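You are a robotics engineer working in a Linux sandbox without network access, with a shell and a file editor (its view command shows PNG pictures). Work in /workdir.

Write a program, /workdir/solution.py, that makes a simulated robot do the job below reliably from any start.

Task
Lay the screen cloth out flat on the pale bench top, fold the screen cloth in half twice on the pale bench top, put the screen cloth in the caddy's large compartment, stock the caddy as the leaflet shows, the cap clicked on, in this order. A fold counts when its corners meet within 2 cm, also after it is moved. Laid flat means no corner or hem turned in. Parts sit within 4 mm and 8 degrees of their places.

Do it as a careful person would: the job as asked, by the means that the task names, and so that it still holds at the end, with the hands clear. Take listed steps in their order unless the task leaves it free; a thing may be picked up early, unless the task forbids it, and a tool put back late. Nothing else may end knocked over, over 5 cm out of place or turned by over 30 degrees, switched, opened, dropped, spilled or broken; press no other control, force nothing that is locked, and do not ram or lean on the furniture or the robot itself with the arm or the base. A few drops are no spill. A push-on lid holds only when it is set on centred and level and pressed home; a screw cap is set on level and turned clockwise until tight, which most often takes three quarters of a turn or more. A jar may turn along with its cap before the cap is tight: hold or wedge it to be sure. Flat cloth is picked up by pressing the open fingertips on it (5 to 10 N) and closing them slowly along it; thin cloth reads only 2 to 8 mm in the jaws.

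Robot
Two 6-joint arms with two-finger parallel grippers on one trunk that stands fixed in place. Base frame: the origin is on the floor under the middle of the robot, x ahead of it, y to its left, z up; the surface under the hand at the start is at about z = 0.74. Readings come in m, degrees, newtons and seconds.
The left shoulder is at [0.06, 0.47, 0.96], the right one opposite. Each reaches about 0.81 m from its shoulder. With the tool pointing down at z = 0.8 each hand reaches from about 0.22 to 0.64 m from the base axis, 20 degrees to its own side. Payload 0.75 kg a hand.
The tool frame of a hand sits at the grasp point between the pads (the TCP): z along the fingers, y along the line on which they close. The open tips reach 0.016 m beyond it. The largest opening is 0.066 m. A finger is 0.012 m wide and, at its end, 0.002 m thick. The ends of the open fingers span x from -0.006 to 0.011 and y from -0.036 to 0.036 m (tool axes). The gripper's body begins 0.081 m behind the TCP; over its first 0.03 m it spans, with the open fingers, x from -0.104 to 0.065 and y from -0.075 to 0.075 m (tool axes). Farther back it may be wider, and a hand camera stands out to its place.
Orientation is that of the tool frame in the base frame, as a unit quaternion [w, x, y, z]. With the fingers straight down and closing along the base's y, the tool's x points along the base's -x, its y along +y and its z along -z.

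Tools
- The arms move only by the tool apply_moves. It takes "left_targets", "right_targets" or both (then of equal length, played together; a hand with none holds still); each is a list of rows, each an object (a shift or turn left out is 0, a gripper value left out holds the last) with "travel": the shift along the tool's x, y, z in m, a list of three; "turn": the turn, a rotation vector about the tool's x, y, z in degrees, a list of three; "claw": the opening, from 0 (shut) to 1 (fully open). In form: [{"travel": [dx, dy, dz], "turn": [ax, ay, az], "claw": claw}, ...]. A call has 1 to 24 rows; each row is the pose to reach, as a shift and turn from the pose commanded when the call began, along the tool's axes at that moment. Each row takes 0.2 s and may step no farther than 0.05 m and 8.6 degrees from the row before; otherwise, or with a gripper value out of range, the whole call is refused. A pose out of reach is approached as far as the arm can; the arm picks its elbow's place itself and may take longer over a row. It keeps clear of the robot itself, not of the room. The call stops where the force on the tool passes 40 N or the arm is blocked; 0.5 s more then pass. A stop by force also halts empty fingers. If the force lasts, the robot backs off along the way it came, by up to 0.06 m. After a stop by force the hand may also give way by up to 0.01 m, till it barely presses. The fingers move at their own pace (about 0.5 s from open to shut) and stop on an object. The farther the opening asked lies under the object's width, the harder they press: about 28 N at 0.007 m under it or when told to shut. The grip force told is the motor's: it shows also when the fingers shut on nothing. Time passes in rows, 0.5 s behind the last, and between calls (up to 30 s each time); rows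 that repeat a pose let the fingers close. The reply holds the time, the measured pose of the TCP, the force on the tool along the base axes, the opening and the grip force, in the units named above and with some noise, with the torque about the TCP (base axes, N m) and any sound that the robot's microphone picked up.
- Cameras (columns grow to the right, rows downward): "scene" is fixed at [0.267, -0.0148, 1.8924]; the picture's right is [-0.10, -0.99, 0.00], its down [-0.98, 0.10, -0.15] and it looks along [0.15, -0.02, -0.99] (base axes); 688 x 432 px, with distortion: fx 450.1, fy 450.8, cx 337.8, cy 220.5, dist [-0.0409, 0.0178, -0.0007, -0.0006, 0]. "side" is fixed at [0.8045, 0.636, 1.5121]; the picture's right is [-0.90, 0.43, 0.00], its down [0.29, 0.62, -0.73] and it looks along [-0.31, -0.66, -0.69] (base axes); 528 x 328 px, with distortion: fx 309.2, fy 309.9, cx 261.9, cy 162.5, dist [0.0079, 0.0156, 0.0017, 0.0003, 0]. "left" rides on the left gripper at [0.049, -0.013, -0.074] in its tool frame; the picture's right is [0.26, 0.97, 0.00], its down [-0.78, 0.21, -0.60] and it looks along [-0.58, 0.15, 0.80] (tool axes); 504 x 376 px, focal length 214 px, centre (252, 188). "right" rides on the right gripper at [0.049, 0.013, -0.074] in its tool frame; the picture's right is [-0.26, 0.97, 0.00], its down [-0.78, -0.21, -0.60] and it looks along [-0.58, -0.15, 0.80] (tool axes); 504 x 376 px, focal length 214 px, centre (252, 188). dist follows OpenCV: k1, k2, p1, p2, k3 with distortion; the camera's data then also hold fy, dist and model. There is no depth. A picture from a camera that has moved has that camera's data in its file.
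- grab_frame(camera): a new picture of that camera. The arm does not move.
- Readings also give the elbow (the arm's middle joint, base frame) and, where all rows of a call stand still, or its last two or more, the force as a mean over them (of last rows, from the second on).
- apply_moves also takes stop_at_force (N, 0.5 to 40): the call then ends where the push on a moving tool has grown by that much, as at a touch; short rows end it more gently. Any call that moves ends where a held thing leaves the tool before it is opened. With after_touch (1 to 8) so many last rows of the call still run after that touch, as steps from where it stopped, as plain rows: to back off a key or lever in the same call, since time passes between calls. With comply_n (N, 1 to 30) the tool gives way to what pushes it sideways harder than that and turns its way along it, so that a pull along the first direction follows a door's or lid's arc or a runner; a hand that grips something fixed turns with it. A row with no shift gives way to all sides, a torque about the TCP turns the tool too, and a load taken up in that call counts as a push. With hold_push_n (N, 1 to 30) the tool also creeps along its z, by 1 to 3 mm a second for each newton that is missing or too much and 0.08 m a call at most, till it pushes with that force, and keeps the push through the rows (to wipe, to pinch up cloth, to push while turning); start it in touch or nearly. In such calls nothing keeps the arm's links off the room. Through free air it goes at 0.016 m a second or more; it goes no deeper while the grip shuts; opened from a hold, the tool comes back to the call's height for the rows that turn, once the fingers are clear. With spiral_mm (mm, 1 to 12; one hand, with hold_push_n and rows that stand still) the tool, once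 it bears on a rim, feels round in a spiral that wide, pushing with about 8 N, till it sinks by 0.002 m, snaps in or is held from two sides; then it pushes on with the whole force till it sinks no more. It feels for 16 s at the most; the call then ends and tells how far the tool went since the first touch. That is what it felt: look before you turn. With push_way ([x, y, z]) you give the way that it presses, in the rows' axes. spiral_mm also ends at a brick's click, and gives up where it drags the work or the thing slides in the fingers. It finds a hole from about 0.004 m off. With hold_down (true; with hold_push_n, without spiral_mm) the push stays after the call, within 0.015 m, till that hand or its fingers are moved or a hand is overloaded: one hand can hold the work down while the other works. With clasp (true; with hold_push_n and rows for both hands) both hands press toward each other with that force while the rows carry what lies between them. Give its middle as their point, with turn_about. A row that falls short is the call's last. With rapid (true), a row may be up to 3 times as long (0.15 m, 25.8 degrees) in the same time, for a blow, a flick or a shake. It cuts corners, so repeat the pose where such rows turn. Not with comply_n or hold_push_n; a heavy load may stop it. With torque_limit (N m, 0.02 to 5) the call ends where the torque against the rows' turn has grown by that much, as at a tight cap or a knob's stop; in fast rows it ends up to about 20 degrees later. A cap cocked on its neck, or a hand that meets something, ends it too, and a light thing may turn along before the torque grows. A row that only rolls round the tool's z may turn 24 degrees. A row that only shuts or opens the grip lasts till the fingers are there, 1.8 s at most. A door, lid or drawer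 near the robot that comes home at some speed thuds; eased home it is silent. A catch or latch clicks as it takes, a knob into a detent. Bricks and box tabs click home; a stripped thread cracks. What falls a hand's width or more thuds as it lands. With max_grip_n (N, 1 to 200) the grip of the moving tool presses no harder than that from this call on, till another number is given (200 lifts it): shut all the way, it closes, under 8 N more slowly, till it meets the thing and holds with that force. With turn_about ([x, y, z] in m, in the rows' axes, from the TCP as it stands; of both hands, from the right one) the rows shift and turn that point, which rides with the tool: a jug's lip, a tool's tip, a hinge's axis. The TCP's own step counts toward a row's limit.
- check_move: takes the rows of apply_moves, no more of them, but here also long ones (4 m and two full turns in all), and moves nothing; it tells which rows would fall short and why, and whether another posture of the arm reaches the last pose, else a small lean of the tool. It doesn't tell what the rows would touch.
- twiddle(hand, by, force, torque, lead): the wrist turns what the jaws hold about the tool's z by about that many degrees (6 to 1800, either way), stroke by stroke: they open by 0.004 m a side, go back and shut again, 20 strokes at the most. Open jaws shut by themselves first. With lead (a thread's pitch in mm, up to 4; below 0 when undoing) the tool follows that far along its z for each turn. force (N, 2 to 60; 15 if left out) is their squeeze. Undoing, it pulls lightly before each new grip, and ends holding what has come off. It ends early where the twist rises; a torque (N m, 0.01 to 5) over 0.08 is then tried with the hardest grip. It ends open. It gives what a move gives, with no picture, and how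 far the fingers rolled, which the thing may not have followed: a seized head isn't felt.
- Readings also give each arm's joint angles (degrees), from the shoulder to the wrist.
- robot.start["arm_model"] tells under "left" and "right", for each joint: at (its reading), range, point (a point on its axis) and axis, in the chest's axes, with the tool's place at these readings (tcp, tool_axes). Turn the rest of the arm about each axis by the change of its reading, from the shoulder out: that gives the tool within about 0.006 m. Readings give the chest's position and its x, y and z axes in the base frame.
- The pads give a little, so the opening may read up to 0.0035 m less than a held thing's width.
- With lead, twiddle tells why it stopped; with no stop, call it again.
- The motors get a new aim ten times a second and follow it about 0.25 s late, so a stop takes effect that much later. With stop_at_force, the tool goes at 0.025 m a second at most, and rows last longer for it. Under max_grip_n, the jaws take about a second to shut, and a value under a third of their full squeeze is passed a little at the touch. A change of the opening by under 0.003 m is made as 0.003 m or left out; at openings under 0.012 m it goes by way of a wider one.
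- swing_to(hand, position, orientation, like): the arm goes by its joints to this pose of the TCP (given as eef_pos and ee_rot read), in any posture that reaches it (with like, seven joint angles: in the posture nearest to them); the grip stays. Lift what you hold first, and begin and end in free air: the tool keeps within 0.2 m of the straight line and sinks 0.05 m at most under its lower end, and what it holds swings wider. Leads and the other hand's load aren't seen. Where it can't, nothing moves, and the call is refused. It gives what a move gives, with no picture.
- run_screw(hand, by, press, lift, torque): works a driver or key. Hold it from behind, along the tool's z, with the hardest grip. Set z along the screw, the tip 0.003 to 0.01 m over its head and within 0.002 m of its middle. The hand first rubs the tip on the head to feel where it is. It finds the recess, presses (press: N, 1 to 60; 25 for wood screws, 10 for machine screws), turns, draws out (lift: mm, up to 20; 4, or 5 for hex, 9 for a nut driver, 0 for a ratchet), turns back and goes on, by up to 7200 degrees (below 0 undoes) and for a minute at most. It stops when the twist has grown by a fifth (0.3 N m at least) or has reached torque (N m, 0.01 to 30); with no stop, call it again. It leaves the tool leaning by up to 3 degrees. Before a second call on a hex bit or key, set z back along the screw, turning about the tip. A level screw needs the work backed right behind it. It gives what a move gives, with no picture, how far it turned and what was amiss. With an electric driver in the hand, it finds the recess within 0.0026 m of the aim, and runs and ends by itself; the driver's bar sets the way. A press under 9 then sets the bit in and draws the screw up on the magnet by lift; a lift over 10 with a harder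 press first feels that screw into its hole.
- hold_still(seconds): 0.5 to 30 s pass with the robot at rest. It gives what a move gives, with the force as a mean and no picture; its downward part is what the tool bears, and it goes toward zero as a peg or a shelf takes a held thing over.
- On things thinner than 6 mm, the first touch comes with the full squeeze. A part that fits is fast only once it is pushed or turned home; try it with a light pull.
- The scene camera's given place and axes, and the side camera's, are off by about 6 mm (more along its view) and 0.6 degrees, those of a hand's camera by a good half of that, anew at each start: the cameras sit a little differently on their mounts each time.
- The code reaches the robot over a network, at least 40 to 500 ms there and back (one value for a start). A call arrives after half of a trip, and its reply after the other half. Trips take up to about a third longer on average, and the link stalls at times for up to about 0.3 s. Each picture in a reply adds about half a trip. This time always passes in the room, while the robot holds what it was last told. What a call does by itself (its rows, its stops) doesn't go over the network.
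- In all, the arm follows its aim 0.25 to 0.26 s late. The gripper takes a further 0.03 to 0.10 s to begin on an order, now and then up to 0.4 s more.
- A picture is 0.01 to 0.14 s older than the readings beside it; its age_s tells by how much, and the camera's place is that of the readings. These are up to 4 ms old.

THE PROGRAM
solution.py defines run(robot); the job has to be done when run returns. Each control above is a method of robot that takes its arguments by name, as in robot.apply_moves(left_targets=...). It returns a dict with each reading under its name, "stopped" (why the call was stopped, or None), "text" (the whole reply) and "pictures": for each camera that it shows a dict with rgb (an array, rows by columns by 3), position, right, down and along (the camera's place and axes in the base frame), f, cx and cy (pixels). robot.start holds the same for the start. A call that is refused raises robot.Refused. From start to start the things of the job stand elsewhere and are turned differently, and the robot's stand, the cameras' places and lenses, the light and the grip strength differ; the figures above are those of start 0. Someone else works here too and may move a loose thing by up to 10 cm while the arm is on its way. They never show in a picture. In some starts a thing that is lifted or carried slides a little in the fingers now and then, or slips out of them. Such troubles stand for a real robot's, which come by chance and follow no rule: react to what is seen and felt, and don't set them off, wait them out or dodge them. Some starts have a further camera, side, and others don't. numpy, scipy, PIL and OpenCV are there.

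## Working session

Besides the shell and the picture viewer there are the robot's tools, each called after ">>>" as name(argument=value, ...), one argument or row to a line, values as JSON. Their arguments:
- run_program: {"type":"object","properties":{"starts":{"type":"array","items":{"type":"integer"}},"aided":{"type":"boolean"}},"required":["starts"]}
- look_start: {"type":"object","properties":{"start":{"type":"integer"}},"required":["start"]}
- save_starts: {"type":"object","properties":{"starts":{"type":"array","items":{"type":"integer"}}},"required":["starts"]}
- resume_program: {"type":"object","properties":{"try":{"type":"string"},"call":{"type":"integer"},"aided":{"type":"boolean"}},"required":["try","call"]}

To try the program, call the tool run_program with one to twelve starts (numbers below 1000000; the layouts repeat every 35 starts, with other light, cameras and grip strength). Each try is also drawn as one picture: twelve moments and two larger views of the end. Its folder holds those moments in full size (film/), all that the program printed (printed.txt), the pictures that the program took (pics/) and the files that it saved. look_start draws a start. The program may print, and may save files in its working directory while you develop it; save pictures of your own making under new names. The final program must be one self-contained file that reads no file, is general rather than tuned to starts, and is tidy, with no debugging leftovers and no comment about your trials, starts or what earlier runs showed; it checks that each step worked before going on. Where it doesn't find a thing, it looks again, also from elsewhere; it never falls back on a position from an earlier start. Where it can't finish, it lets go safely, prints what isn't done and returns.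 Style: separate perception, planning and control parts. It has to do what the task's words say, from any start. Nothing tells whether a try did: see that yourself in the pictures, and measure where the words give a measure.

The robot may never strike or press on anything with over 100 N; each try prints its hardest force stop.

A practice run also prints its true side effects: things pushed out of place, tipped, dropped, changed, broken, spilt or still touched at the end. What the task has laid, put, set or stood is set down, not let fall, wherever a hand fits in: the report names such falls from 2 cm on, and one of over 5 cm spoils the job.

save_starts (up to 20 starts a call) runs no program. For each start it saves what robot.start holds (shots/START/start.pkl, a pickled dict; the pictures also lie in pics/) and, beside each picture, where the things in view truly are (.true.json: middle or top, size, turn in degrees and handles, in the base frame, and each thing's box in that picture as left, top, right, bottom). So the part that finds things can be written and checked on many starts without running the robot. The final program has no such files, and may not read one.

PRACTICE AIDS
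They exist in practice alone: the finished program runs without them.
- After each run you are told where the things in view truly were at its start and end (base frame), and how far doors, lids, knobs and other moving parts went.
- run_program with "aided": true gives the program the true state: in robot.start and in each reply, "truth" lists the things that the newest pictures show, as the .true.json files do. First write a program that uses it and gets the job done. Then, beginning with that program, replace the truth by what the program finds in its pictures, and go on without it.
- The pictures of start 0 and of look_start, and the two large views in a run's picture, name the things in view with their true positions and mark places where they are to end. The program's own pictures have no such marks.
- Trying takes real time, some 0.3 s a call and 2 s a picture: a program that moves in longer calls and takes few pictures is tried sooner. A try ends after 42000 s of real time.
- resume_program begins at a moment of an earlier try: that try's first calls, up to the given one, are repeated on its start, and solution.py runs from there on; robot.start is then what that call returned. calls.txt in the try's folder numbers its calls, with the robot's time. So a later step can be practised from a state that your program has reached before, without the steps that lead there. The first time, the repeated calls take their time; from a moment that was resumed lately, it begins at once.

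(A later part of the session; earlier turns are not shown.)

>>> run_program(
  starts=[0,1,2,3,4,5,6,7],
  aided=true,
)

```text
start 0: the program ran to its end; ended at 709 s after 272 calls; force stops 0; side effects: none; picture: runs/037_start0/film.png
truly, at the start (base frame, m): screen cloth middle [0.488, 0.124, 0.759], its own corners [[0.597, 0.109, 0.745], [0.553, 0.144, 0.741], [0.482, 0.215, 0.745], [0.432, -0.009, 0.767]], 31% lying open; pale bench top top [0.645, -0.14, 0.74], turned 90.0 degrees; caddy's large compartment top [0.464, -0.435, 0.744], turned -90.0 degrees; screen cleaner middle [0.41, 0.305, 0.799], turned 159.0 degrees; dusting brush middle [0.33, 0.185, 0.8], turned -90.0 degrees; swab tube middle [0.348, 0.106, 0.789], turned -46.0 degrees; air bulb middle [0.304, -0.095, 0.801], turned -39.0 degrees; pump cap middle [0.425, 0.205, 0.755], turned 130.0 degrees; supplies tray middle [0.33, 0.18, 0.749], turned -90.0 degrees
truly, at the end (base frame, m): screen cloth middle [0.358, -0.102, 0.744], its own corners [[0.262, 0.036, 0.742], [0.319, -0.251, 0.743], [0.507, -0.237, 0.743], [0.467, 0.057, 0.75]], 78% lying open; pale bench top top [0.645, -0.14, 0.74], turned 90.0 degrees; caddy's large compartment top [0.464, -0.435, 0.744], turned -90.0 degrees; screen cleaner middle [0.41, 0.305, 0.799], turned 159.0 degrees; dusting brush middle [0.33, 0.185, 0.8], turned -90.0 degrees; swab tube middle [0.348, 0.106, 0.789], turned -46.0 degrees; air bulb middle [0.326, 0.412, 0.801], turned 51.0 degrees; pump cap middle [0.446, 0.414, 0.755], turned 147.0 degrees; supplies tray middle [0.33, 0.18, 0.749], turned -90.0 degrees; cleaning caddy middle [0.5, -0.435, 0.758], turned -90.0 degrees; grey barrel plug middle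 [0.53, -0.608, 0.745], turned 90.0 degrees

start 1: the program crashed; ended at 79 s after 43 calls; force stops 0; side effects: none; picture: runs/037_start1/film.png
truly, at the start (base frame, m): screen cloth middle [0.544, 0.173, 0.762], its own corners [[0.637, 0.151, 0.763], [0.614, 0.193, 0.741], [0.478, 0.248, 0.741], [0.562, 0.098, 0.741]], 24% lying open; pale bench top top [0.695, -0.09, 0.74], turned 90.0 degrees; caddy's large compartment top [0.514, -0.385, 0.744], turned -90.0 degrees; screen cleaner middle [0.485, 0.303, 0.799], turned 158.0 degrees; dusting brush middle [0.38, 0.235, 0.8], turned -90.0 degrees; swab tube middle [0.535, -0.053, 0.785], turned -95.0 degrees; air bulb middle [0.323, 0.094, 0.801], turned -54.0 degrees; pump cap middle [0.321, 0.168, 0.755], turned -66.0 degrees; supplies tray middle [0.38, 0.23, 0.749], turned -90.0 degrees
truly, at the end (base frame, m): screen cloth middle [0.544, 0.173, 0.762], its own corners [[0.637, 0.151, 0.763], [0.614, 0.193, 0.741], [0.478, 0.248, 0.741], [0.562, 0.098, 0.741]], 24% lying open; pale bench top top [0.695, -0.09, 0.74], turned 90.0 degrees; caddy's large compartment top [0.514, -0.385, 0.744], turned -90.0 degrees; screen cleaner middle [0.485, 0.303, 0.799], turned 158.0 degrees; dusting brush middle [0.38, 0.235, 0.8], turned -90.0 degrees; swab tube middle [0.535, -0.053, 0.785], turned -95.0 degrees; air bulb middle [0.323, 0.094, 0.801], turned -54.0 degrees; pump cap middle [0.321, 0.168, 0.755], turned -66.0 degrees; supplies tray middle [0.38, 0.23, 0.749], turned -90.0 degrees
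Traceback (most recent call last):
  File "solution.py", line 2605, in run
    rig=begin(robot); bench=Bench(get_ready(rig)); checkpoint(rig,'ready')
                            ~~~~~^^^^^^^^^^^^^^^^
  File "solution.py", line 1094, in __init__
    raise Trouble("the caddy and the tray are not both in view")
<run_path>.Trouble: the caddy and the tray are not both in view

start 2: the program ran to its end; ended at 726 s after 277 calls; force stops 0; side effects: none; picture: runs/037_start2/film.png
truly, at the start (base frame, m): screen cloth middle [0.485, 0.108, 0.76], its own corners [[0.601, 0.103, 0.746], [0.547, 0.123, 0.741], [0.451, 0.196, 0.741], [0.451, 0.051, 0.777]], 27% lying open; pale bench top top [0.645, -0.14, 0.74], turned 90.0 degrees; caddy's large compartment top [0.464, -0.435, 0.744], turned -90.0 degrees; screen cleaner middle [0.498, 0.252, 0.799], turned -54.0 degrees; dusting brush middle [0.326, 0.201, 0.8], turned -95.0 degrees; swab tube middle [0.336, 0.294, 0.789], turned -50.0 degrees; air bulb middle [0.331, 0.047, 0.801], turned -26.0 degrees; pump cap middle [0.311, 0.137, 0.759], turned -80.0 degrees; supplies tray middle [0.325, 0.196, 0.749], turned -95.0 degrees
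truly, at the end (base frame, m): screen cloth middle [0.515, -0.094, 0.746], its own corners [[0.337, -0.016, 0.75], [0.584, 0.076, 0.751], [0.641, -0.197, 0.741], [0.45, -0.271, 0.749]], 77% lying open; pale bench top top [0.645, -0.14, 0.74], turned 90.0 degrees; caddy's large compartment top [0.464, -0.435, 0.744], turned -90.0 degrees; screen cleaner middle [0.498, 0.252, 0.799], turned -54.0 degrees; dusting brush middle [0.326, 0.201, 0.8], turned -95.0 degrees; swab tube middle [0.336, 0.294, 0.789], turned -50.0 degrees; air bulb middle [0.424, 0.415, 0.801], turned 33.0 degrees; pump cap middle [0.326, 0.416, 0.755], turned -49.0 degrees; caddy leaflet middle [0.837, -0.124, 0.873], turned -77.0 degrees; cleaning caddy middle [0.5, -0.435, 0.758], turned -90.0 degrees; supplies tray middle [0.325, 0.196, 0.749], turned -95.0 degrees; grey barrel plug middle [0.53, -0.608, 0.745], turned 90.0 degrees; grey test lead middle [0.72, -0.608, 0.742]

start 3: the program ran to its end; ended at 664 s after 277 calls; force stops 0; side effects: none; picture: runs/037_start3/film.png
truly, at the start (base frame, m): screen cloth middle [0.51, 0.218, 0.76], its own corners [[0.61, 0.237, 0.745], [0.56, 0.239, 0.741], [0.438, 0.306, 0.741], [0.532, 0.154, 0.764]], 25% lying open; pale bench top top [0.645, -0.09, 0.74], turned 90.0 degrees; caddy's large compartment top [0.464, -0.385, 0.744], turned -90.0 degrees; screen cleaner middle [0.33, 0.328, 0.803], turned -90.0 degrees; dusting brush middle [0.33, 0.235, 0.8], turned -90.0 degrees; swab tube middle [0.456, 0.14, 0.785], turned -113.0 degrees; air bulb middle [0.297, 0.411, 0.801], turned -24.0 degrees; pump cap middle [0.492, 0.33, 0.755], turned 81.0 degrees; supplies tray middle [0.33, 0.23, 0.749],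 turned -90.0 degrees
truly, at the end (base frame, m): screen cloth middle [0.496, -0.051, 0.743], its own corners [[0.344, -0.175, 0.741], [0.407, 0.083, 0.753], [0.541, 0.074, 0.745], [0.561, -0.209, 0.741]], 80% lying open; pale bench top top [0.645, -0.09, 0.74], turned 90.0 degrees; caddy's large compartment top [0.464, -0.385, 0.744], turned -90.0 degrees; screen cleaner middle [0.33, 0.328, 0.803], turned -90.0 degrees; dusting brush middle [0.33, 0.235, 0.8], turned -90.0 degrees; swab tube middle [0.467, 0.365, 0.785], turned -68.0 degrees; air bulb middle [0.297, 0.411, 0.801], turned -24.0 degrees; pump cap middle [0.488, 0.465, 0.755], turned 97.0 degrees; cleaning caddy middle [0.5, -0.385, 0.758], turned -90.0 degrees; caddy leaflet middle [0.806, -0.108, 0.873], turned -85.0 degrees; supplies tray middle [0.33, 0.23, 0.749], turned -90.0 degrees; grey barrel plug middle [0.53, -0.558, 0.745], turned 90.0 degrees; red banana plug middle [0.527, -0.578, 0.745], turned 90.0 degrees; grey test lead middle [0.72, -0.558, 0.742]; yellow banana plug middle [0.527, -0.598, 0.745], turned 90.0 degrees; red test lead middle [0.72, -0.578, 0.742]

start 4: the program ran to its end; ended at 713 s after 302 calls; force stops 0; side effects: none; picture: runs/037_start4/film.png
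truly, at the start (base frame, m): screen cloth middle [0.479, 0.085, 0.761], its own corners [[0.567, 0.136, 0.755], [0.532, 0.135, 0.743], [0.39, 0.124, 0.741], [0.523, -0.035, 0.743]], 24% lying open; pale bench top top [0.595, -0.14, 0.74], turned 90.0 degrees; caddy's large compartment top [0.414, -0.435, 0.744], turned -90.0 degrees; screen cleaner middle [0.366, 0.272, 0.799], turned 130.0 degrees; dusting brush middle [0.273, 0.193, 0.8], turned -88.0 degrees; swab tube middle [0.413, 0.188, 0.785], turned 77.0 degrees; air bulb middle [0.346, -0.037, 0.801], turned 64.0 degrees; pump cap middle [0.367, 0.13, 0.755], turned 56.0 degrees; supplies tray middle [0.273, 0.188, 0.749], turned -88.0 degrees
truly, at the end (base frame, m): screen cloth middle [0.418, -0.113, 0.742], its own corners [[0.558, 0.039, 0.745], [0.278, 0.014, 0.747], [0.285, -0.267, 0.746], [0.564, -0.251, 0.741]], 98% lying open; pale bench top top [0.595, -0.14, 0.74], turned 90.0 degrees; caddy's large compartment top [0.414, -0.435, 0.744], turned -90.0 degrees; screen cleaner middle [0.366, 0.272, 0.799], turned 130.0 degrees; dusting brush middle [0.273, 0.193, 0.8], turned -88.0 degrees; swab tube middle [0.415, 0.416, 0.785], turned 108.0 degrees; air bulb middle [0.314, 0.379, 0.801], turned 68.0 degrees; pump cap middle [0.477, 0.317, 0.755], turned 89.0 degrees; cleaning caddy middle [0.45, -0.435, 0.758], turned -90.0 degrees; caddy leaflet middle [0.789, -0.144, 0.873], turned -98.0 degrees; supplies tray middle [0.273, 0.188, 0.749], turned -88.0 degrees; grey barrel plug middle [0.48, -0.608, 0.745], turned 90.0 degrees; red banana plug middle [0.477, -0.628, 0.745], turned 90.0 degrees; grey test lead middle [0.67, -0.608, 0.742]; yellow banana plug middle [0.477, -0.648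, 0.745], turned 90.0 degrees; red test lead middle [0.67, -0.628, 0.742]

start 5: the program ran to its end; ended at 629 s after 248 calls; force stops 0; side effects: none; picture: runs/037_start5/film.png
truly, at the start (base frame, m): screen cloth middle [0.548, 0.201, 0.765], its own corners [[0.627, 0.236, 0.766], [0.569, 0.249, 0.741], [0.439, 0.206, 0.77], [0.611, 0.147, 0.741]], 19% lying open; pale bench top top [0.645, -0.09, 0.74], turned 90.0 degrees; caddy's large compartment top [0.464, -0.385, 0.744], turned -90.0 degrees; screen cleaner middle [0.428, 0.348, 0.799], turned -130.0 degrees; dusting brush middle [0.33, 0.235, 0.8], turned -90.0 degrees; swab tube middle [0.339, 0.404, 0.785], turned 146.0 degrees; air bulb middle [0.422, 0.091, 0.801], turned -162.0 degrees; pump cap middle [0.442, 0.227, 0.755], turned 67.0 degrees; supplies tray middle [0.33, 0.23, 0.749], turned -90.0 degrees
truly, at the end (base frame, m): screen cloth middle [0.387, -0.074, 0.743], its own corners [[0.302, 0.077, 0.741], [0.515, 0.063, 0.741], [0.518, -0.218, 0.741], [0.267, -0.157, 0.741]], 85% lying open; pale bench top top [0.645, -0.09, 0.74], turned 90.0 degrees; caddy's large compartment top [0.464, -0.385, 0.744], turned -90.0 degrees; screen cleaner middle [0.428, 0.348, 0.799], turned -130.0 degrees; dusting brush middle [0.33, 0.235, 0.8], turned -90.0 degrees; swab tube middle [0.339, 0.404, 0.785], turned 146.0 degrees; air bulb middle [0.523, 0.426, 0.801], turned -116.0 degrees; pump cap middle [0.446, 0.465, 0.755], turned 98.0 degrees; supplies tray middle [0.33, 0.23, 0.749], turned -90.0 degrees

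start 6: the program ran to its end; ended at 763 s after 284 calls; force stops 0; side effects: none; picture: runs/037_start6/film.png
truly, at the start (base frame, m): screen cloth middle [0.532, 0.207, 0.76], its own corners [[0.629, 0.241, 0.752], [0.568, 0.267, 0.741], [0.42, 0.227, 0.743], [0.575, 0.079, 0.751]], 31% lying open; pale bench top top [0.645, -0.04, 0.74], turned 90.0 degrees; caddy's large compartment top [0.464, -0.335, 0.744], turned -90.0 degrees; screen cleaner middle [0.271, 0.382, 0.799], turned 157.0 degrees; dusting brush middle [0.33, 0.285, 0.8], turned -90.0 degrees; swab tube middle [0.45, 0.365, 0.785], turned 156.0 degrees; air bulb middle [0.325, 0.134, 0.801], turned -21.0 degrees; supplies tray middle [0.33, 0.28, 0.749], turned -90.0 degrees; cleaning caddy middle [0.5, -0.335, 0.758], turned -90.0 degrees
truly, at the end (base frame, m): screen cloth middle [0.323, 0.044, 0.746], its own corners [[0.283, -0.162, 0.743], [0.249, 0.093, 0.741], [0.483, 0.185, 0.752], [0.249, 0.07, 0.744]], 40% lying open; pale bench top top [0.645, -0.04, 0.74], turned 90.0 degrees; caddy's large compartment top [0.464, -0.335, 0.744], turned -90.0 degrees; screen cleaner middle [0.271, 0.382, 0.799], turned 157.0 degrees; dusting brush middle [0.33, 0.285, 0.8], turned -90.0 degrees; swab tube middle [0.45, 0.365, 0.785], turned 156.0 degrees; air bulb middle [0.339, 0.515, 0.801], turned 68.0 degrees; pump cap middle [0.639, 0.101, 0.754], turned -170.0 degrees; supplies tray middle [0.33, 0.28, 0.749], turned -90.0 degrees; cleaning caddy middle [0.5, -0.335, 0.758], turned -90.0 degrees

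start 7: the program ran to its end; ended at 603 s after 276 calls; force stops 0; side effects: none; picture: runs/037_start7/film.png
truly, at the start (base frame, m): screen cloth middle [0.461, 0.15, 0.759], its own corners [[0.574, 0.163, 0.753], [0.499, 0.198, 0.741], [0.377, 0.23, 0.741], [0.488, 0.053, 0.748]], 26% lying open; pale bench top top [0.595, -0.09, 0.74], turned 90.0 degrees; caddy's large compartment top [0.414, -0.385, 0.744], turned -90.0 degrees; screen cleaner middle [0.367, 0.367, 0.799], turned -87.0 degrees; dusting brush middle [0.28, 0.235, 0.8], turned -90.0 degrees; swab tube middle [0.355, 0.059, 0.785], turned -14.0 degrees; air bulb middle [0.34, 0.272, 0.801], turned -26.0 degrees; pump cap middle [0.32, -0.019, 0.755], turned 44.0 degrees; supplies tray middle [0.28, 0.23, 0.749], turned -90.0 degrees
truly, at the end (base frame, m): screen cloth middle [0.346, -0.077, 0.743], its own corners [[0.305, 0.07, 0.745], [0.311, -0.222, 0.746], [0.472, -0.225, 0.743], [0.473, 0.07, 0.741]], 75% lying open; pale bench top top [0.595, -0.09, 0.74], turned 90.0 degrees; caddy's large compartment top [0.414, -0.385, 0.744], turned -90.0 degrees; screen cleaner middle [0.367, 0.367, 0.799], turned -87.0 degrees; dusting brush middle [0.28, 0.235, 0.8], turned -90.0 degrees; swab tube middle [0.434, 0.465, 0.785], turned 46.0 degrees; air bulb middle [0.34, 0.272, 0.801], turned -26.0 degrees; pump cap middle [0.334, 0.464, 0.755], turned 60.0 degrees; supplies tray middle [0.28, 0.23, 0.749], turned -90.0 degrees; cleaning caddy middle [0.45, -0.385, 0.758], turned -90.0 degrees; grey barrel plug middle [0.48, -0.558, 0.745], turned 90.0 degrees; red banana plug middle [0.477, -0.578, 0.745], turned 90.0 degrees
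```

```bash
cd /workdir/dev; cat lg.sh show.py; ./lg.sh 037 '0 2' 'f[0-9]+ |pairs|MISHAP|strip|site|taut|Error|Trouble|pinched' 260
```

```text
#!/bin/bash
# usage: lg.sh run 'starts' pattern [width]
for s in $2; do echo == $s; sed -E 's/array//g; s/np.float64//g; s/\.0([],) ])/\1/g' /workdir/runs/$1_start$s/log.txt | grep -E "$3" | cut -c1-${4:-200}; done
import sys,glob,os
from util import *
# usage: show.py run pattern cols scale
d=sys.argv[1]
if d=='last': d=sorted(glob.glob('/workdir/runs/*'))[-1]
else: d='/workdir/runs/'+d
fs=sorted(sum([glob.glob(d+'/'+p) for p in sys.argv[2].split(',')],[]))
cols=int(sys.argv[3]) if len(sys.argv)>3 else 4; w=int(sys.argv[4]) if len(sys.argv)>4 else 480
ims=[np.array(Image.open(f).convert('RGB')) for f in fs]
ims=[cv2.resize(i,None,fx=w/i.shape[1],fy=w/i.shape[1],interpolation=cv2.INTER_AREA if w<i.shape[1] else cv2.INTER_CUBIC) for i in ims]
sheet(ims,cols,'a',[os.path.basename(f)[:-4] for f in fs])
== 0
[92 t205] f0 corners [[597, 109, 745], [553, 144, 741], [482, 215, 745], [432, -9, 767]] gaps [56, 156, 204, 100, 197, 231] open 0.31 top 0.809 
[92 t205] f0 area 0.289 sides [169.2, 83.9, 198.7, 159.8] bulge [27.2, 12.1, 24.4, 23.4] ang [93, 143, 114, 112]
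[92 t205] pairs [(6, [596, 112], [433.6, -6.6]), (6.4, [470.4, 216], [433.6, -6.6]), (8, [578.3, 150.7], [433.6, -6.6])] best 8.0
[92 t205] strip left [434.8, 18.4] -3 12 [578.5, 224] 60.0
[95 t221] pinched {'left': ([434.8, 18.4], -3, (12), 0.0038, [6.3, -0.5, 1.2], 10)}
[105 t245] f1 corners [[465, 126, 741], [468, -82, 746], [371, 70, 744], [563, 198, 756]] gaps [208, 109, 123, 180, 296, 231] open 0.49 top 0.792 
[105 t245] f1 area 0.487 sides [317.5, 81.4, 281.9, 81.1] bulge [83.1, 6.5, 7, 6.3] ang [151, 118, 148, 95]
[105 t245] pairs [(2.6, [607, 221], [375.5, 70.5]), (4.6, [607, 221], [469, -80]), (7.9, [607, 221], [553.9, -39.1])] best 4.1
[109 t263] pinched {'left': ([583.2, 208.2], 33, 0, 0.0051, [4.6, 1.4, 2.9], 10), 'right': ([401.1, 79], 108, (40), 0.0016, [2.9, 3.1, 2.5], 3)}
[114 t273] taut 254.2 265.3 [0.0026, 0.0026]
[114 t273] site [278.5, -113.5] 180 hang 0.275
[124 t300] f2 corners [[494, 70, 743], [531, -218, 747], [309, -247, 749], [246, -5, 768]] gaps [290, 367, 260, 224, 356, 251] open 0.84 top 0.768 
[124 t300] f2 area 0.827 sides [233.3, 283, 245.3, 287.4] bulge [6.6, 16.4, 6.1, 5.5] ang [102, 118, 105, 111]
[124 t300] pairs [(0.2, [493.1, 66.9], [530.6, -216.4]), (1.2, [286.3, -247], [530.6, -216.4]), (3.6, [286.3, -247], [493.1, 66.9])] best 0.3
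[127 t316] pinched {'left': ([472, 51], -82, (12), 0.0026, [3.4, -2.1, 1.5], 6), 'right': ([506.1, -206.5], 98, 0, 0.0035, [2, 0.3, 0.6], 13)}
[131 t323] taut 272.9 287.8 [0.0026, 0.0022]
[131 t323] site [278.5, -113.5] 180 hang 0.275
[140 t343] f3 corners [[305, 33, 746], [298, -258, 749], [520, -265, 749], [493, 10, 741]] gaps [291, 367, 189, 222, 332, 276] open 0.81 top 0.76 
[140 t343] f3 area 0.813 sides [281.7, 248.2, 271.3, 215] bulge [2.8, 6, 20.7, 19.5] ang [113, 104, 107, 125]
[140 t343] pairs [(1, [270, -257], [518.1, -264.9]), (3.2, [270, -257], [279.6, 24.6]), (3.8, [518.1, -264.9], [279.6, 24.6])] best 3.3
[143 t356] pinched {'left': ([302.1, 10.8], -92, 0, 0.0026, [0.4, -3.4, 0.9], 9), 'right': ([293.5, -244.8], 73, 0, 0.0051, [-1.8, 2.7, -1], 16)}
[146 t362] taut 260.8 269.7 [0.0026, 0.0016]
[146 t362] site [591, -76] 10 hang 0.275
[156 t385] f4 corners [[582, 72, 744], [631, -203, 747], [406, -253, 743], [327, 16, 741]] gaps [279, 370, 261, 231, 375, 280] open 0.88 top 0.759 
[156 t385] f4 area 0.871 sides [258.9, 280.4, 251.5, 277.1] bulge [12.8, 5.3, 6.5, 7] ang [94, 110, 97, 108]
[156 t385] pairs [(0.1, [382.8, -258.8], [329, 15]), (0.8, [583.8, 68], [329, 15]), (1.2, [382.8, -258.8], [627.2, -206.8])] best 0.2
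[159 t400] pinched {'left': ([354.1, 6.7], -79, 0, 0.0026, [-0.4, -3.4, 1.4], 8), 'right': ([402.8, -241.6], 86, 0, 0.0045, [1, 0.6, -0], 12)}
[162 t406] taut 259.5 267 [0.0026, 0.0022]
[162 t406] site [278.5, -113.5] 180 hang 0.275
[171 t427] f5 corners [[490, 59, 741], [511, -228, 748], [299, -253, 743], [311, 13, 754]] gaps [288, 366, 185, 214, 313, 266] open 0.81 top 0.761 
[171 t427] f5 area 0.799 sides [211.8, 285, 236.6, 286.4] bulge [9, 13.4, 5.6, 6.9] ang [104, 104, 107, 111]
[171 t427] pairs [(0.2, [488.1, 56.9], [509.3, -228.7]), (1.8, [273.7, -249.7], [509.3, -228.7]), (3.6, [273.7, -249.7], [488.1, 56.9])] best 0.2
[174 t442] pinched {'left': ([466.1, 42.3], -86, 2, 0.0032, [2.6, -1.1, 1.1], 11), 'right': ([485.4, -217.4], 94, 0, 0.0026, [0.9, 0.2, 0.4], 9)}
[178 t449] taut 274.9 288.4 [0.0029, 0.0026]
[178 t449] site [278.5, -113.5] 180 hang 0.275
[187 t469] f6 corners [[297, 21, 767], [303, -261, 754], [524, -267, 744], [513, 25, 755]] gaps [282, 367, 216, 221, 355, 292] open 0.87 top 0.767 
[187 t469] f6 area 0.855 sides [239.9, 279.9, 246.2, 290.2] bulge [12.8, 8.2, 2.3, 6.9] ang [117, 147, 101, 94]
[187 t469] pairs [(0.7, [523.6, -264.4], [512, 24]), (1, [523.6, -264.4], [276.7, -264.7]), (4.3, [276.7, -264.7], [512, 24])] best 0.9
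[190 t484] pinched {'left': ([489.5, 10.1], -73, 14, 0.0032, [5.1, -2.1, 1.9], 3), 'right': ([500.1, -252.3], 92, 0, 0.0029, [0.9, -0.9, 0.6], 8)}
[193 t491] taut 270.6 276.7 [0.0022, 0.0026]
[193 t491] site [278.5, -113.5] 180 hang 0.275
[202 t511] f7 corners [[451, 46, 744], [464, -250, 741], [302, -263, 745], [307, 33, 748]] gaps [296, 343, 145, 163, 324, 296] open 0.73 top 0.761 
[202 t511] f7 area 0.715 sides [194.9, 293.6, 215.4, 294] bulge [2.5, 2.9, 2.5, 5.2] ang [107, 93, 100, 107]
[202 t511] pairs [(0.2, [477.4, 44.6], [489.8, -249.2]), (3.1, [274.7, -259.7], [282.8, 33.8]), (3.2, [274.7, -259.7], [489.8, -249.2])] best 0.2
[205 t526] pinched {'left': ([455, 30.7], -88, 2, 0.0045, [2.8, -2.1, 1.9], 7), 'right': ([466.3, -237.1], 92, 0, 0.0042, [4.1, 1.1, 1.2], 8)}
[208 t532] taut 274.2 282 [0.0022, 0.0038]
[208 t532] site [278.5, -113.5] 180 hang 0.275
[217 t552] f8 corners [[327, 27, 752], [280, -251, 750], [489, -265, 742], [480, 30, 755]] gaps [282, 334, 153, 210, 345, 295] open 0.74 top 0.76 
[217 t552] f8 area 0.730 sides [288.3, 208.4, 292.9, 196.4] bulge [12.9, 2.7, 5.4, 4.2] ang [125, 101, 101, 113]
[217 t552] pairs [(0.3, [485.8, -264], [480.2, 28.8]), (3.9, [277.4, -259.4], [485.8, -264]), (4.2, [277.4, -259.4], [480.2, 28.8])] best 0.4
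[220 t567] pinched {'left': ([457.4, 15.4], -74, 6, 0.0029, [3.1, -2.9, 1.3], 10), 'right': ([462.5, -251.4], 91, 0, 0.0038, [1.6, -0.5, -0.1], 9)}
[223 t573] taut 273 280.9 [0.0026, 0.0022]
[223 t573] site [278.5, -113.5] 180 hang 0.275
[232 t593] f9 corners [[491, 36, 741], [492, -253, 741], [301, -260, 750], [298, 33, 753]] gaps [289, 352, 193, 191, 346, 293] open 0.79 top 0.754 
[232 t593] f9 area 0.784 sides [292.9, 225.2, 291, 224.8] bulge [3, 2.4, 6.6, 4.8] ang [104, 105, 100, 103]
[232 t593] pairs [(0.1, [502.5, -253.5], [502, 36.1]), (2.3, [275.9, -257.9], [502.5, -253.5]), (2.5, [277.2, 35], [502, 36.1])] best 0.2
[235 t608] pinched {'left': ([479, 23.1], -90, (22), 0.0019, [6.3, -2.9, 2.5], 6), 'right': ([479.5, -240.5], 90, 0, 0.0035, [2.9, -0.5, 0.9], 11)}
[238 t614] taut 268.8 277.6 [0.0019, 0.0019]
[238 t614] site [278.5, -113.5] 180 hang 0.275
[247 t634] f10 corners [[300, 34, 742], [320, -253, 743], [490, -263, 742], [483, 34, 749]] gaps [288, 353, 183, 170, 330, 297] open 0.72 top 0.759 
[247 t634] f10 area 0.728 sides [284.1, 216.2, 293.9, 203.7] bulge [5.7, 2, 5.6, 3.8] ang [94, 107, 102, 107]
[247 t634] pairs [(0.1, [488, -261.6], [484, 30.8]), (3.1, [277, 26.8], [272, -254]), (3.2, [488, -261.6], [272, -254])] best 0.2
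[250 t649] pinched {'left': ([461.2, 17.5], -74, 6, 0.0026, [1.7, -2.4, 1.3], 7), 'right': ([464.8, -248.9], 91, 0, 0.0029, [0.9, 0.7, 0.2], 11)}
[253 t655] taut 272.8 280.4 [0.0026, 0.0029]
[253 t655] site [278.5, -113.5] 180 hang 0.275
[262 t676] f11 corners [[484, 44, 741], [495, -248, 741], [296, -258, 750], [295, 35, 754]] gaps [292, 356, 190, 199, 347, 293] open 0.8 top 0.754 
[262 t676] f11 area 0.787 sides [223.9, 289.3, 233.6, 291.2] bulge [5.5, 2.4, 4.6, 3.1] ang [105, 113, 107, 100]
[262 t676] pairs [(0.1, [497.7, 43], [504.9, -248.1]), (1.8, [504.9, -248.1], [271.3, -254.3]), (2.7, [497.7, 43], [274, 35])] best 0.2
[265 t690] pinched {'left': ([475, 29.4], -89, (18), 0.0032, [5.7, -1.2, 2.3], 6), 'right': ([481.6, -235.7], 91, 0, 0.0026, [3.7, -0.6, 1.2], 10)}
[268 t697] taut 269.7 279.2 [0.0032, 0.0022]
[268 t697] site [278.5, -113.5] 180 hang 0.275
    raise Trouble("the cloth could not be laid out flat")
<run_path>.Trouble: the cloth could not be laid out flat
== 2
[93 t196] f0 corners [[601, 103, 746], [547, 123, 741], [451, 196, 741], [451, 51, 777]] gaps [58, 177, 162, 121, 125, 149] open 0.27 top 0.813 
[93 t196] f0 area 0.257 sides [62.7, 160.4, 169.1, 167] bulge [7.7, 31.1, 15.9, 28] ang [89, 112, 160, 77]
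[93 t196] pairs [(7.4, [602, 101], [411, 172.4]), (9.5, [602, 101], [415, 44.1]), (10.8, [602, 101], [468.2, 194.8])] best 8.0
[93 t196] strip left [577.6, 95.4] -62 16 [620, 224] 60.0
[96 t212] pinched {'left': ([577.6, 95.4], -62, 16, 0.0022, [4.7, -2.6, 1.9], 6)}
[106 t236] f1 corners [[607, 222, 741], [527, 13, 741], [361, -7, 768], [579, 73, 741]] gaps [224, 337, 152, 169, 79, 234] open 0.43 top 0.777 
[106 t236] f1 area 0.402 sides [344.9, 59.3, 346.9, 16.2] bulge [26.4, 13.1, 72.2, 2.2] ang [133, 124, 154, 102]
[106 t236] pairs [(5.1, [627.5, 238.5], [374, -3]), (7.7, [374, -3], [614.8, 69.8]), (12, [627.5, 238.5], [614.8, 69.8])] best 5.2
[110 t254] pinched {'left': ([607.7, 220.2], 44, 10, 0.0031, [3, -2.8, 0.9], 10), 'right': ([399.3, -10.6], 44, 0, 0.0025, [2.1, -0.1, -0.8], 8)}
[115 t262] taut 344.3 352.9 [0.0028, 0.0022]
[115 t262] site [532.5, -26] 0 hang 0.21
[124 t289] f2 corners [[547, 165, 741], [354, -43, 741], [528, -243, 749], [374, -24, 743]] gaps [284, 409, 256, 265, 28, 268] open 0.5 top 0.763 
[124 t289] f2 area 0.493 sides [394.8, 14.9, 393.1, 23.7] bulge [28.7, 3.8, 12.6, 5.4] ang [133, 124, 109, 125]
[124 t289] pairs [(0.6, [536.9, -241], [360.2, -42.2]), (0.8, [558.7, 161], [360.2, -42.2]), (7.1, [536.9, -241], [558.7, 161])] best 0.7
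[128 t307] pinched {'left': ([386, -36.6], -48, 4, 0.0045, [6.3, 1, 0.4], 10), 'right': ([537.4, -214], -48, 0, 0.0034, [1.2, 1.7, 1.2], 12)}
[131 t313] taut 239.2 247.2 [0.0045, 0.0025]
[131 t313] site [607.5, -51] 10 hang 0.29
[141 t342] f3 corners [[349, 65, 752], [633, 88, 743], [648, -174, 747], [592, 76, 743]] gaps [285, 383, 243, 262, 43, 256] open 0.53 top 0.77 
[141 t342] f3 area 0.510 sides [279, 118.1, 258.5, 256.1] bulge [8.5, 14.9, 10.3, 17.9] ang [101, 103, 177, 93]
[141 t342] pairs [(0.5, [357, 58.8], [636.2, 87.8]), (4.1, [643.8, -171], [357, 58.8]), (4.3, [643.8, -171], [636.2, 87.8])] best 4.6
[145 t359] pinched {'left': ([382, 48.6], -39, 0, 0.0025, [1.4, -1.4, -0.1], 9), 'right': ([633.9, -145.9], 6, 22, 0.0031, [4.3, -0.1, 2.6], 5)}
[149 t367] taut 340.1 346.3 [0.0022, 0.0031]
[149 t367] site [520, -26] 0 hang 0.21
[158 t392] f4 corners [[539, 157, 753], [364, -44, 741], [500, -225, 748], [394, -62, 749]] gaps [267, 384, 263, 227, 36, 194] open 0.42 top 0.769 
[158 t392] f4 area 0.406 sides [371.5, 20.4, 363.5, 6.4] bulge [22.9, 1.4, 7.6, 1.4] ang [96, 95, 103, 81]
[158 t392] pairs [(3.7, [533, 152.1], [359, -33.4]), (4.7, [509.2, -219.8], [359, -33.4]), (6.7, [533, 152.1], [509.2, -219.8])] best 3.8
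[162 t410] pinched {'left': ([524.5, 126.5], 47, 0, 0.0087, [3.7, -3.2, 1.3], 10), 'right': ([384.7, -39.6], 47, 0, 0.0025, [5.2, -2.7, -0.2], 7)}
[165 t416] taut 222.6 231.1 [0.0034, 0.0022]
[165 t416] site [607.5, -38.5] 10 hang 0.29
[176 t443] f5 corners [[606, 105, 745], [618, -163, 743], [400, -228, 750], [369, 61, 746]] gaps [268, 392, 241, 228, 335, 291] open 0.77 top 0.762 
[176 t443] f5 area 0.760 sides [248.5, 288.7, 239.1, 269] bulge [24, 9.2, 9.6, 22.5] ang [105, 114, 102, 110]
[176 t443] pairs [(0.4, [408.1, -225], [375.9, 61.9]), (1.7, [408.1, -225], [640, -166.6]), (2.8, [614.1, 103.9], [375.9, 61.9])] best 0.4
[179 t458] pinched {'left': ([400.2, 51.6], -84, 0, 0.0022, [2.1, -0.9, 0], 8), 'right': ([429.5, -209.5], 96, 0, 0.0022, [1.8, -1.3, -0.1], 8)}
[182 t464] taut 270.6 276.7 [0.0022, 0.0022]
[182 t464] site [282.5, -101] 180 hang 0.275
[191 t484] f6 corners [[522, 51, 751], [520, -232, 751], [247, -250, 741], [242, 42, 746]] gaps [283, 408, 280, 274, 390, 292] open 0.95 top 0.752 
[191 t484] f6 area 0.960 sides [283.1, 289.6, 274.9, 281.9] bulge [3.1, 7.5, 8.1, 5] ang [107, 100, 115, 130]
[191 t484] pairs [(0, [528.2, 51.8], [245.1, 45.1]), (2.5, [528.2, 51.8], [526.5, -231.5]), (3, [253.4, -244.4], [526.5, -231.5])] best 0.2
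[194 t499] pinched {'left': ([515.7, 28.5], -14, 16, 0, [5.8, -2.7, 0.7], 7), 'right': ([258.7, 22.5], 1, 0, 0.0025, [2.3, 0.5, -1.8], 9)}
[195 t501] MISHAP the cloth is not in the fingers, or the hand was stopped: None
[202 t514] f7 corners [[520, 53, 748], [508, -231, 751], [225, -228, 733], [247, 59, 747]] gaps [284, 408, 273, 284, 390, 288] open 0.96 top 0.751 
[202 t514] f7 area 0.980 sides [285.1, 285.3, 284.4, 278.6] bulge [8, 5.6, 8.9, 8.4] ang [94, 108, 126, 103]
[202 t514] pairs [(0.2, [246.5, 58.5], [525, 51.2]), (1.6, [525, 51.2], [513.1, -232.9]), (1.6, [227, -224.3], [513.1, -232.9])] best 0.3
[205 t529] pinched {'left': ([511.4, 28.6], -1, 16, 0.0025, [3.3, -3.9, 0.7], 3), 'right': ([258.9, 35.2], -1, 0, 0.0031, [1.6, 0.4, -1.7], 8)}
[209 t538] taut 265.2 280.6 [0.0025, 0.0028]
[209 t538] site [282.5, -101] 180 hang 0.275
[219 t565] f8 corners [[246, 41, 749], [510, 35, 753], [531, -245, 745], [246, -241, 744]] gaps [264, 404, 282, 281, 382, 285] open 0.92 top 0.755 
[219 t565] f8 area 0.926 sides [267.9, 278.7, 277.6, 282.8] bulge [8.3, 8.1, 5.6, 7.4] ang [132, 114, 112, 103]
[219 t565] pairs [(0.3, [255.3, -240.3], [532.8, -241.2]), (2.3, [532.8, -241.2], [517.3, 39.7]), (2.9, [247, 36.7], [517.3, 39.7])] best 2.4
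[223 t582] pinched {'left': ([495, 25.5], -87, 12, 0.0022, [2.6, -4.4, 0.2], 5), 'right': ([509.2, -229.4], 93, 0, 0.0025, [2, -1, 0.2], 12)}
[226 t587] taut 259.7 269.3 [0.0022, 0.0025]
[226 t587] site [282.5, -101] 180 hang 0.275
[235 t607] f9 corners [[513, 48, 741], [281, 30, 759], [305, -247, 746], [520, -239, 742]] gaps [233, 361, 287, 278, 360, 215] open 0.86 top 0.759 
[235 t607] f9 area 0.848 sides [243.2, 285.1, 240.4, 284.2] bulge [5.1, 11.7, 6.4, 7] ang [121, 107, 97, 115]
[235 t607] pairs [(1.4, [520.1, -237.9], [514.4, 47.6]), (2, [281.3, -243.3], [520.1, -237.9]), (2, [270, 40], [514.4, 47.6])] best 1.4
[239 t624] pinched {'left': ([491.7, 34.1], -89, 10, 0.0025, [1.6, -2.7, 0.2], 5), 'right': ([496.8, -225.4], 91, 0, 0.0025, [2.1, -0.9, 0.1], 10)}
[242 t629] taut 266.7 273.5 [0.0025, 0.0025]
[242 t629] site [282.5, -101] 180 hang 0.275
[251 t650] f10 corners [[291, 44, 746], [518, 37, 751], [475, -245, 744], [303, -244, 749]] gaps [227, 343, 288, 285, 354, 172] open 0.83 top 0.76 
[251 t650] f10 area 0.822 sides [289.2, 222.9, 284.2, 247.4] bulge [8.4, 2.2, 7.5, 5.3] ang [103, 101, 105, 121]
[251 t650] pairs [(0.6, [503, -245.9], [523, 39]), (1.6, [277.2, 44.2], [523, 39]), (2.6, [280.1, -245], [503, -245.9])] best 0.7
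[254 t664] pinched {'left': ([499.2, 27.6], -94, 16, 0.0025, [2.6, -3.4, 0.6], 4), 'right': ([481, -231.3], 86, 0, 0.0062, [2.4, -0.4, 1.1], 13)}
[258 t671] taut 272 287.5 [0.0025, 0.0025]
[258 t671] site [282.5, -101] 180 hang 0.275
[267 t692] f11 corners [[499, 39, 741], [304, 37, 755], [324, -249, 744], [482, -244, 741]] gaps [196, 337, 284, 287, 333, 158] open 0.78 top 0.766 
[267 t692] f11 area 0.771 sides [287, 206.2, 288.7, 221.8] bulge [8, 3.9, 11.9, 4.2] ang [110, 104, 136, 114]
[267 t692] pairs [(3.3, [281.6, 43], [501.7, 36.3]), (3.3, [281.6, 43], [280, -245]), (3.7, [501.7, 36.3], [486, -252])] best 3.4
[270 t705] pinched {'left': ([304.5, 29.9], -90, 0, 0.009, [-2.2, -2.7, 0.1], 9), 'right': ([303.1, -232.1], 90, 0, 0.005, [2.8, 0.3, -0], 17)}
[273 t711] taut 268.5 276 [0.009, 0.0048]
[273 t711] site [595, -63.5] 10 hang 0.275
    raise Trouble("the cloth could not be laid out flat")
<run_path>.Trouble: the cloth could not be laid out flat
```

```bash
cd /workdir/dev; python3 show.py 037_start0 's*_top.jpg' 6 290 && ls view/a.png
```

```text
ls: cannot access 'view/a.png': No such file or directory
```

```bash
cd /workdir/dev; cat util.py; ls /workdir/view | head
```

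```text
import pickle, json, numpy as np, cv2
from PIL import Image
def load(s):
    return pickle.load(open(f'/workdir/shots/{s}/start.pkl','rb'))
def truth(s):
    out={}
    import glob
    for f in sorted(glob.glob(f'/workdir/shots/{s}/pics/*.true.json')):
        for t in json.load(open(f))['things']:
            out.setdefault(t['name'],t)
    for t in json.load(open(f'/workdir/shots/{s}/pics/000_scene.true.json'))['things']:
        out[t['name']]=t
    return out
def sheet(ims,cols,name,labels=None):
    h=max(i.shape[0] for i in ims); w=max(i.shape[1] for i in ims)
    rows=(len(ims)+cols-1)//cols
    S=np.zeros((rows*h,cols*w,3),np.uint8)
    for k,i in enumerate(ims):
        i=i.copy()
        if i.ndim==2: i=np.dstack([i]*3)
        if labels: cv2.putText(i,str(labels[k]),(4,18),0,0.6,(255,0,255),2)
        S[k//cols*h:k//cols*h+i.shape[0],k%cols*w:k%cols*w+i.shape[1]]=i
    Image.fromarray(S).save(f'/workdir/view/{name}.png')
def proj(p,X):
    X=np.atleast_2d(np.asarray(X,float))
    R=np.array([p['right'],p['down'],p['along']]); c=(X-np.array(p['position']))@R.T
    x=c[:,0]/c[:,2]; y=c[:,1]/c[:,2]
    if 'dist' in p:
        k1,k2,p1,p2,k3=p['dist']; r2=x*x+y*y; k=1+k1*r2+k2*r2*r2+k3*r2**3
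        x,y=x*k+2*p1*x*y+p2*(r2+2*x*x), y*k+p1*(r2+2*y*y)+2*p2*x*y
    uv=np.c_[p['f']*x+p['cx'],p.get('fy',p['f'])*y+p['cy']]
    uv[c[:,2]<0.02]=np.nan
    return uv
def drawpoly(im,p,P,s=1,col=(255,0,0),closed=True):
    P=np.asarray(P,float)
    n=len(P)
    for i in range(n if closed else n-1):
        Q=P[i]+np.linspace(0,1,30)[:,None]*(P[(i+1)%n]-P[i])
        uv=(proj(p,Q)+0.5)*s-0.5
        for a,b in zip(uv[:-1],uv[1:]):
            if np.isfinite(a).all() and np.isfinite(b).all() and abs(a).max()<5000 and abs(b).max()<5000:
                cv2.line(im,tuple((a*16).astype(int)),tuple((b*16).astype(int)),col,1,cv2.LINE_AA,4)
def rect(c,sx,sy,z,yaw=0):
    a=np.radians(yaw); R=np.array([[np.cos(a),-np.sin(a)],[np.sin(a),np.cos(a)]])
    return np.array([list(np.array(c[:2])+R@[i*sx/2,j*sy/2])+[z] for i,j in [(1,1),(1,-1),(-1,-1),(-1,1)]])
def ortho(p,x0=0.2,x1=0.8,y0=-0.6,y1=0.5,res=0.0015,z=0.74,img=None):
    xs=np.arange(x1,x0,-res); ys=np.arange(y1,y0,-res)
    X,Y=np.meshgrid(xs,ys,indexing='ij')
    uv=proj(p,np.c_[X.ravel(),Y.ravel(),np.full(X.size,z)]).reshape(*X.shape,2)
    uv=np.nan_to_num(uv,nan=-100).astype(np.float32)
    return cv2.remap(p['rgb'] if img is None else img,uv[...,0],uv[...,1],cv2.INTER_CUBIC)
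a.png
b.png
leaf.png
scenes0.png
scenes18.png
scenes27.png
scenes9.png
```

View /workdir/view/a.png

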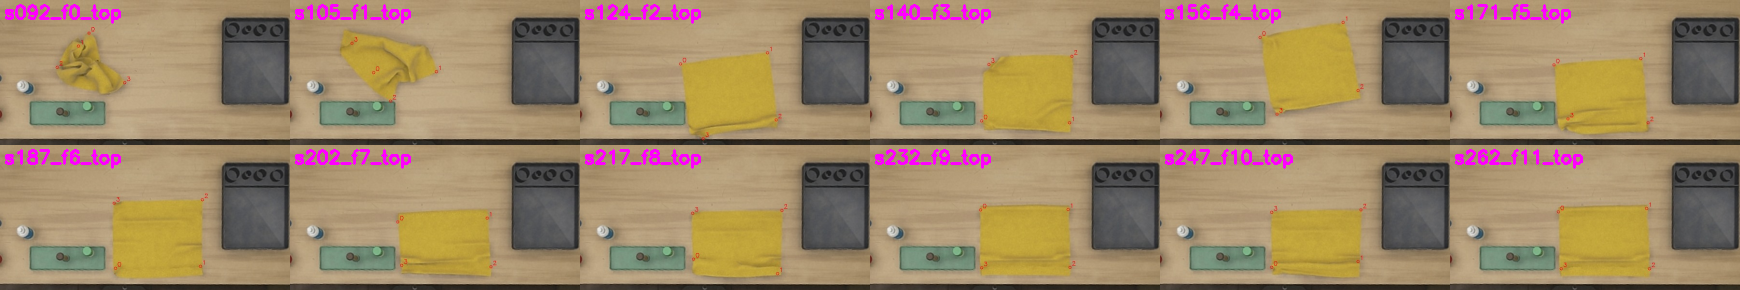

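```bash
cd /workdir/dev; cat > show2.py <<'EOF'
import sys,glob,os
from util import *
# usage: show2.py RUN 'starts' pattern cols  (crops of top pictures)
run=sys.argv[1]; ims=[]; labs=[]
for s in sys.argv[2].split():
    for f in sorted(sum([glob.glob(f'/workdir/runs/{run}_start{s}/'+p) for p in sys.argv[3].split(',')],[])):
        im=np.array(Image.open(f).convert('RGB')); a,b=(int(v) for v in (sys.argv[5] if len(sys.argv)>5 else '60,480').split(','))
        k=float(sys.argv[6]) if len(sys.argv)>6 else 0.75
        ims.append(cv2.resize(im[:,a:b],None,fx=k,fy=k,interpolation=cv2.INTER_AREA if k<1 else cv2.INTER_CUBIC)); labs.append(s+':'+os.path.basename(f)[5:-8])
sheet(ims,int(sys.argv[4]),'a',labs)
EOF
python3 show2.py 037 '2 3 4' 's*_top.jpg' 6; ./lg.sh 037 '3 4 5 7' 'f[0-9]+ corners|MISHAP|strip|site' 200 | sed -E 's/corners.*open/open/'
```

```text
== 3
[92 t169] f0 open 0.27 top 0.802 
[92 t169] strip left [584.2, 236.6] -82 0 [576.5, 276] 60.0
[96 t186] MISHAP the cloth is not in the fingers, or the hand was stopped: stopped in row 4 (left hand): the held thing left the tool; the commanded pose is now the measured one
[102 t194] f1 open 0.31 top 0.805 
[102 t194] strip left [592.1, 228.4] -94 0 [576.5, 276] 60.0
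[115 t232] f2 open 0.48 top 0.773 
[124 t257] site [526.5, -36.5] 0 hang 0.21
[134 t280] f3 open 0.51 top 0.764 
[141 t303] site [589, -49] 0 hang 0.29
[151 t328] f4 open 0.49 top 0.767 
[157 t348] site [576.5, -61.5] 0 hang 0.275
[168 t371] f5 open 0.75 top 0.766 
[177 t395] site [276.5, -61.5] 180 hang 0.275
[187 t420] f6 open 0.9 top 0.771 
[191 t436] MISHAP the cloth is not in the fingers, or the hand was stopped: stopped in row 4 (right hand): the held thing left the tool; the commanded pose is now the measured one
[200 t448] f7 open 0.9 top 0.773 
[207 t466] site [576.5, -61.5] 0 hang 0.275
[216 t490] f8 open 0.93 top 0.754 
[222 t512] site [276.5, -61.5] 180 hang 0.275
[232 t538] f9 open 0.85 top 0.758 
[239 t562] site [589, -49] 0 hang 0.29
[250 t593] f10 open 0.86 top 0.768 
[257 t612] site [276.5, -74] 180 hang 0.275
[266 t630] f11 open 0.83 top 0.764 
[273 t649] site [576.5, -61.5] 0 hang 0.275
== 4
[100 t204] MISHAP the hand does not get to the air bulb
[129 t255] f0 open 0.24 top 0.816 
[139 t286] site [589, -59.5] 0 hang 0.29
[149 t310] f1 open 0.62 top 0.771 
[156 t334] site [589, -84.5] 0 hang 0.29
[167 t360] f2 open 0.72 top 0.768 
[175 t388] site [589, -84.5] 0 hang 0.29
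[186 t420] f3 open 0.78 top 0.772 
[193 t442] site [264, -109.5] 180 hang 0.275
[203 t462] f4 open 0.8 top 0.765 
[209 t482] site [264, -109.5] 180 hang 0.275
[219 t503] f5 open 0.83 top 0.758 
[223 t520] MISHAP the cloth is not in the fingers, or the hand was stopped: None
[231 t533] f6 open 0.8 top 0.759 
[235 t549] MISHAP the cloth is not in the fingers, or the hand was stopped: None
[243 t563] f7 open 0.85 top 0.758 
[248 t581] MISHAP the cloth is not in the fingers, or the hand was stopped: None
[256 t595] f8 open 0.83 top 0.758 
[260 t611] MISHAP the cloth is not in the fingers, or the hand was stopped: None
[267 t623] f9 open 0.84 top 0.758 
[273 t642] site [264, -109.5] 180 hang 0.275
[283 t662] f10 open 0.96 top 0.754 
[288 t680] MISHAP the cloth is not in the fingers, or the hand was stopped: None
[296 t694] f11 open 0.99 top 0.753 
[300 t711] MISHAP the cloth is not in the fingers, or the hand was stopped: None
== 5
[89 t182] f0 open 0.19 top 0.808 
[89 t182] strip left [469.5, 211.9] -73 0 [570.5, 274] 60.0
[93 t198] MISHAP the cloth is not in the fingers, or the hand was stopped: None
[98 t206] f1 open 0.2 top 0.805 
[98 t206] strip left [589.7, 224.9] -71 0 [570.5, 274] 60.0
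[111 t245] f2 open 0.28 top 0.784 
[111 t245] strip left [492.2, 100.3] 13 0 [570.5, 274] 60.0
[124 t283] f3 open 0.35 top 0.778 
[134 t312] site [533, -1] 0 hang 0.21
[143 t333] f4 open 0.47 top 0.767 
[150 t357] site [595.5, -38.5] 0 hang 0.29
[161 t384] f5 open 0.45 top 0.783 
[172 t410] site [595.5, -88.5] 0 hang 0.29
[182 t440] f6 open 0.64 top 0.774 
[190 t465] site [270.5, -63.5] 180 hang 0.275
[200 t492] f7 open 0.91 top 0.773 
[207 t516] site [270.5, -63.5] 180 hang 0.275
[217 t543] f8 open 0.86 top 0.759 
[224 t566] site [270.5, -63.5] 180 hang 0.275
[234 t593] f9 open 0.84 top 0.756 
[238 t609] MISHAP the cloth is not in the fingers, or the hand was stopped: None
[246 t622] f10 open 0.85 top 0.76 
== 7
[77 t147] MISHAP the hand does not get to the pump cap
[107 t195] f0 open 0.26 top 0.806 
[107 t195] strip left [553.4, 157.3] -79 0 [534.5, 270] 60.0
[111 t211] MISHAP the cloth is not in the fingers, or the hand was stopped: None
[117 t220] f1 open 0.27 top 0.805 
[117 t220] strip left [557.3, 164] -83 0 [534.5, 270] 60.0
[121 t236] MISHAP the cloth is not in the fingers, or the hand was stopped: stopped in row 4 (left hand): the held thing left the tool; the commanded pose is now the measured one
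[127 t244] f2 open 0.29 top 0.8 
[127 t244] strip left [563.2, 160.4] -95 2 [534.5, 270] 60.0
[140 t281] f3 open 0.34 top 0.778 
[147 t303] site [259.5, -67.5] 180 hang 0.275
[157 t328] f4 open 0.39 top 0.779 
[165 t346] site [259.5, -80] 180 hang 0.275
[174 t364] f5 open 0.62 top 0.759 
[178 t378] MISHAP the cloth is not in the fingers, or the hand was stopped: stopped in row 4 (right hand): the held thing left the tool; the commanded pose is now the measured one
[187 t390] f6 open 0.65 top 0.756 
[194 t408] site [259.5, -67.5] 180 hang 0.275
[203 t426] f7 open 0.85 top 0.757 
[209 t445] site [259.5, -67.5] 180 hang 0.275
[218 t462] f8 open 0.77 top 0.752 
[225 t482] site [259.5, -67.5] 180 hang 0.275
[234 t500] f9 open 0.68 top 0.754 
[240 t519] site [259.5, -67.5] 180 hang 0.275
[249 t536] f10 open 0.76 top 0.754 
[256 t555] site [259.5, -67.5] 180 hang 0.275
[265 t572] f11 open 0.75 top 0.754 
[272 t592] site [259.5, -80] 180 hang 0.275
```

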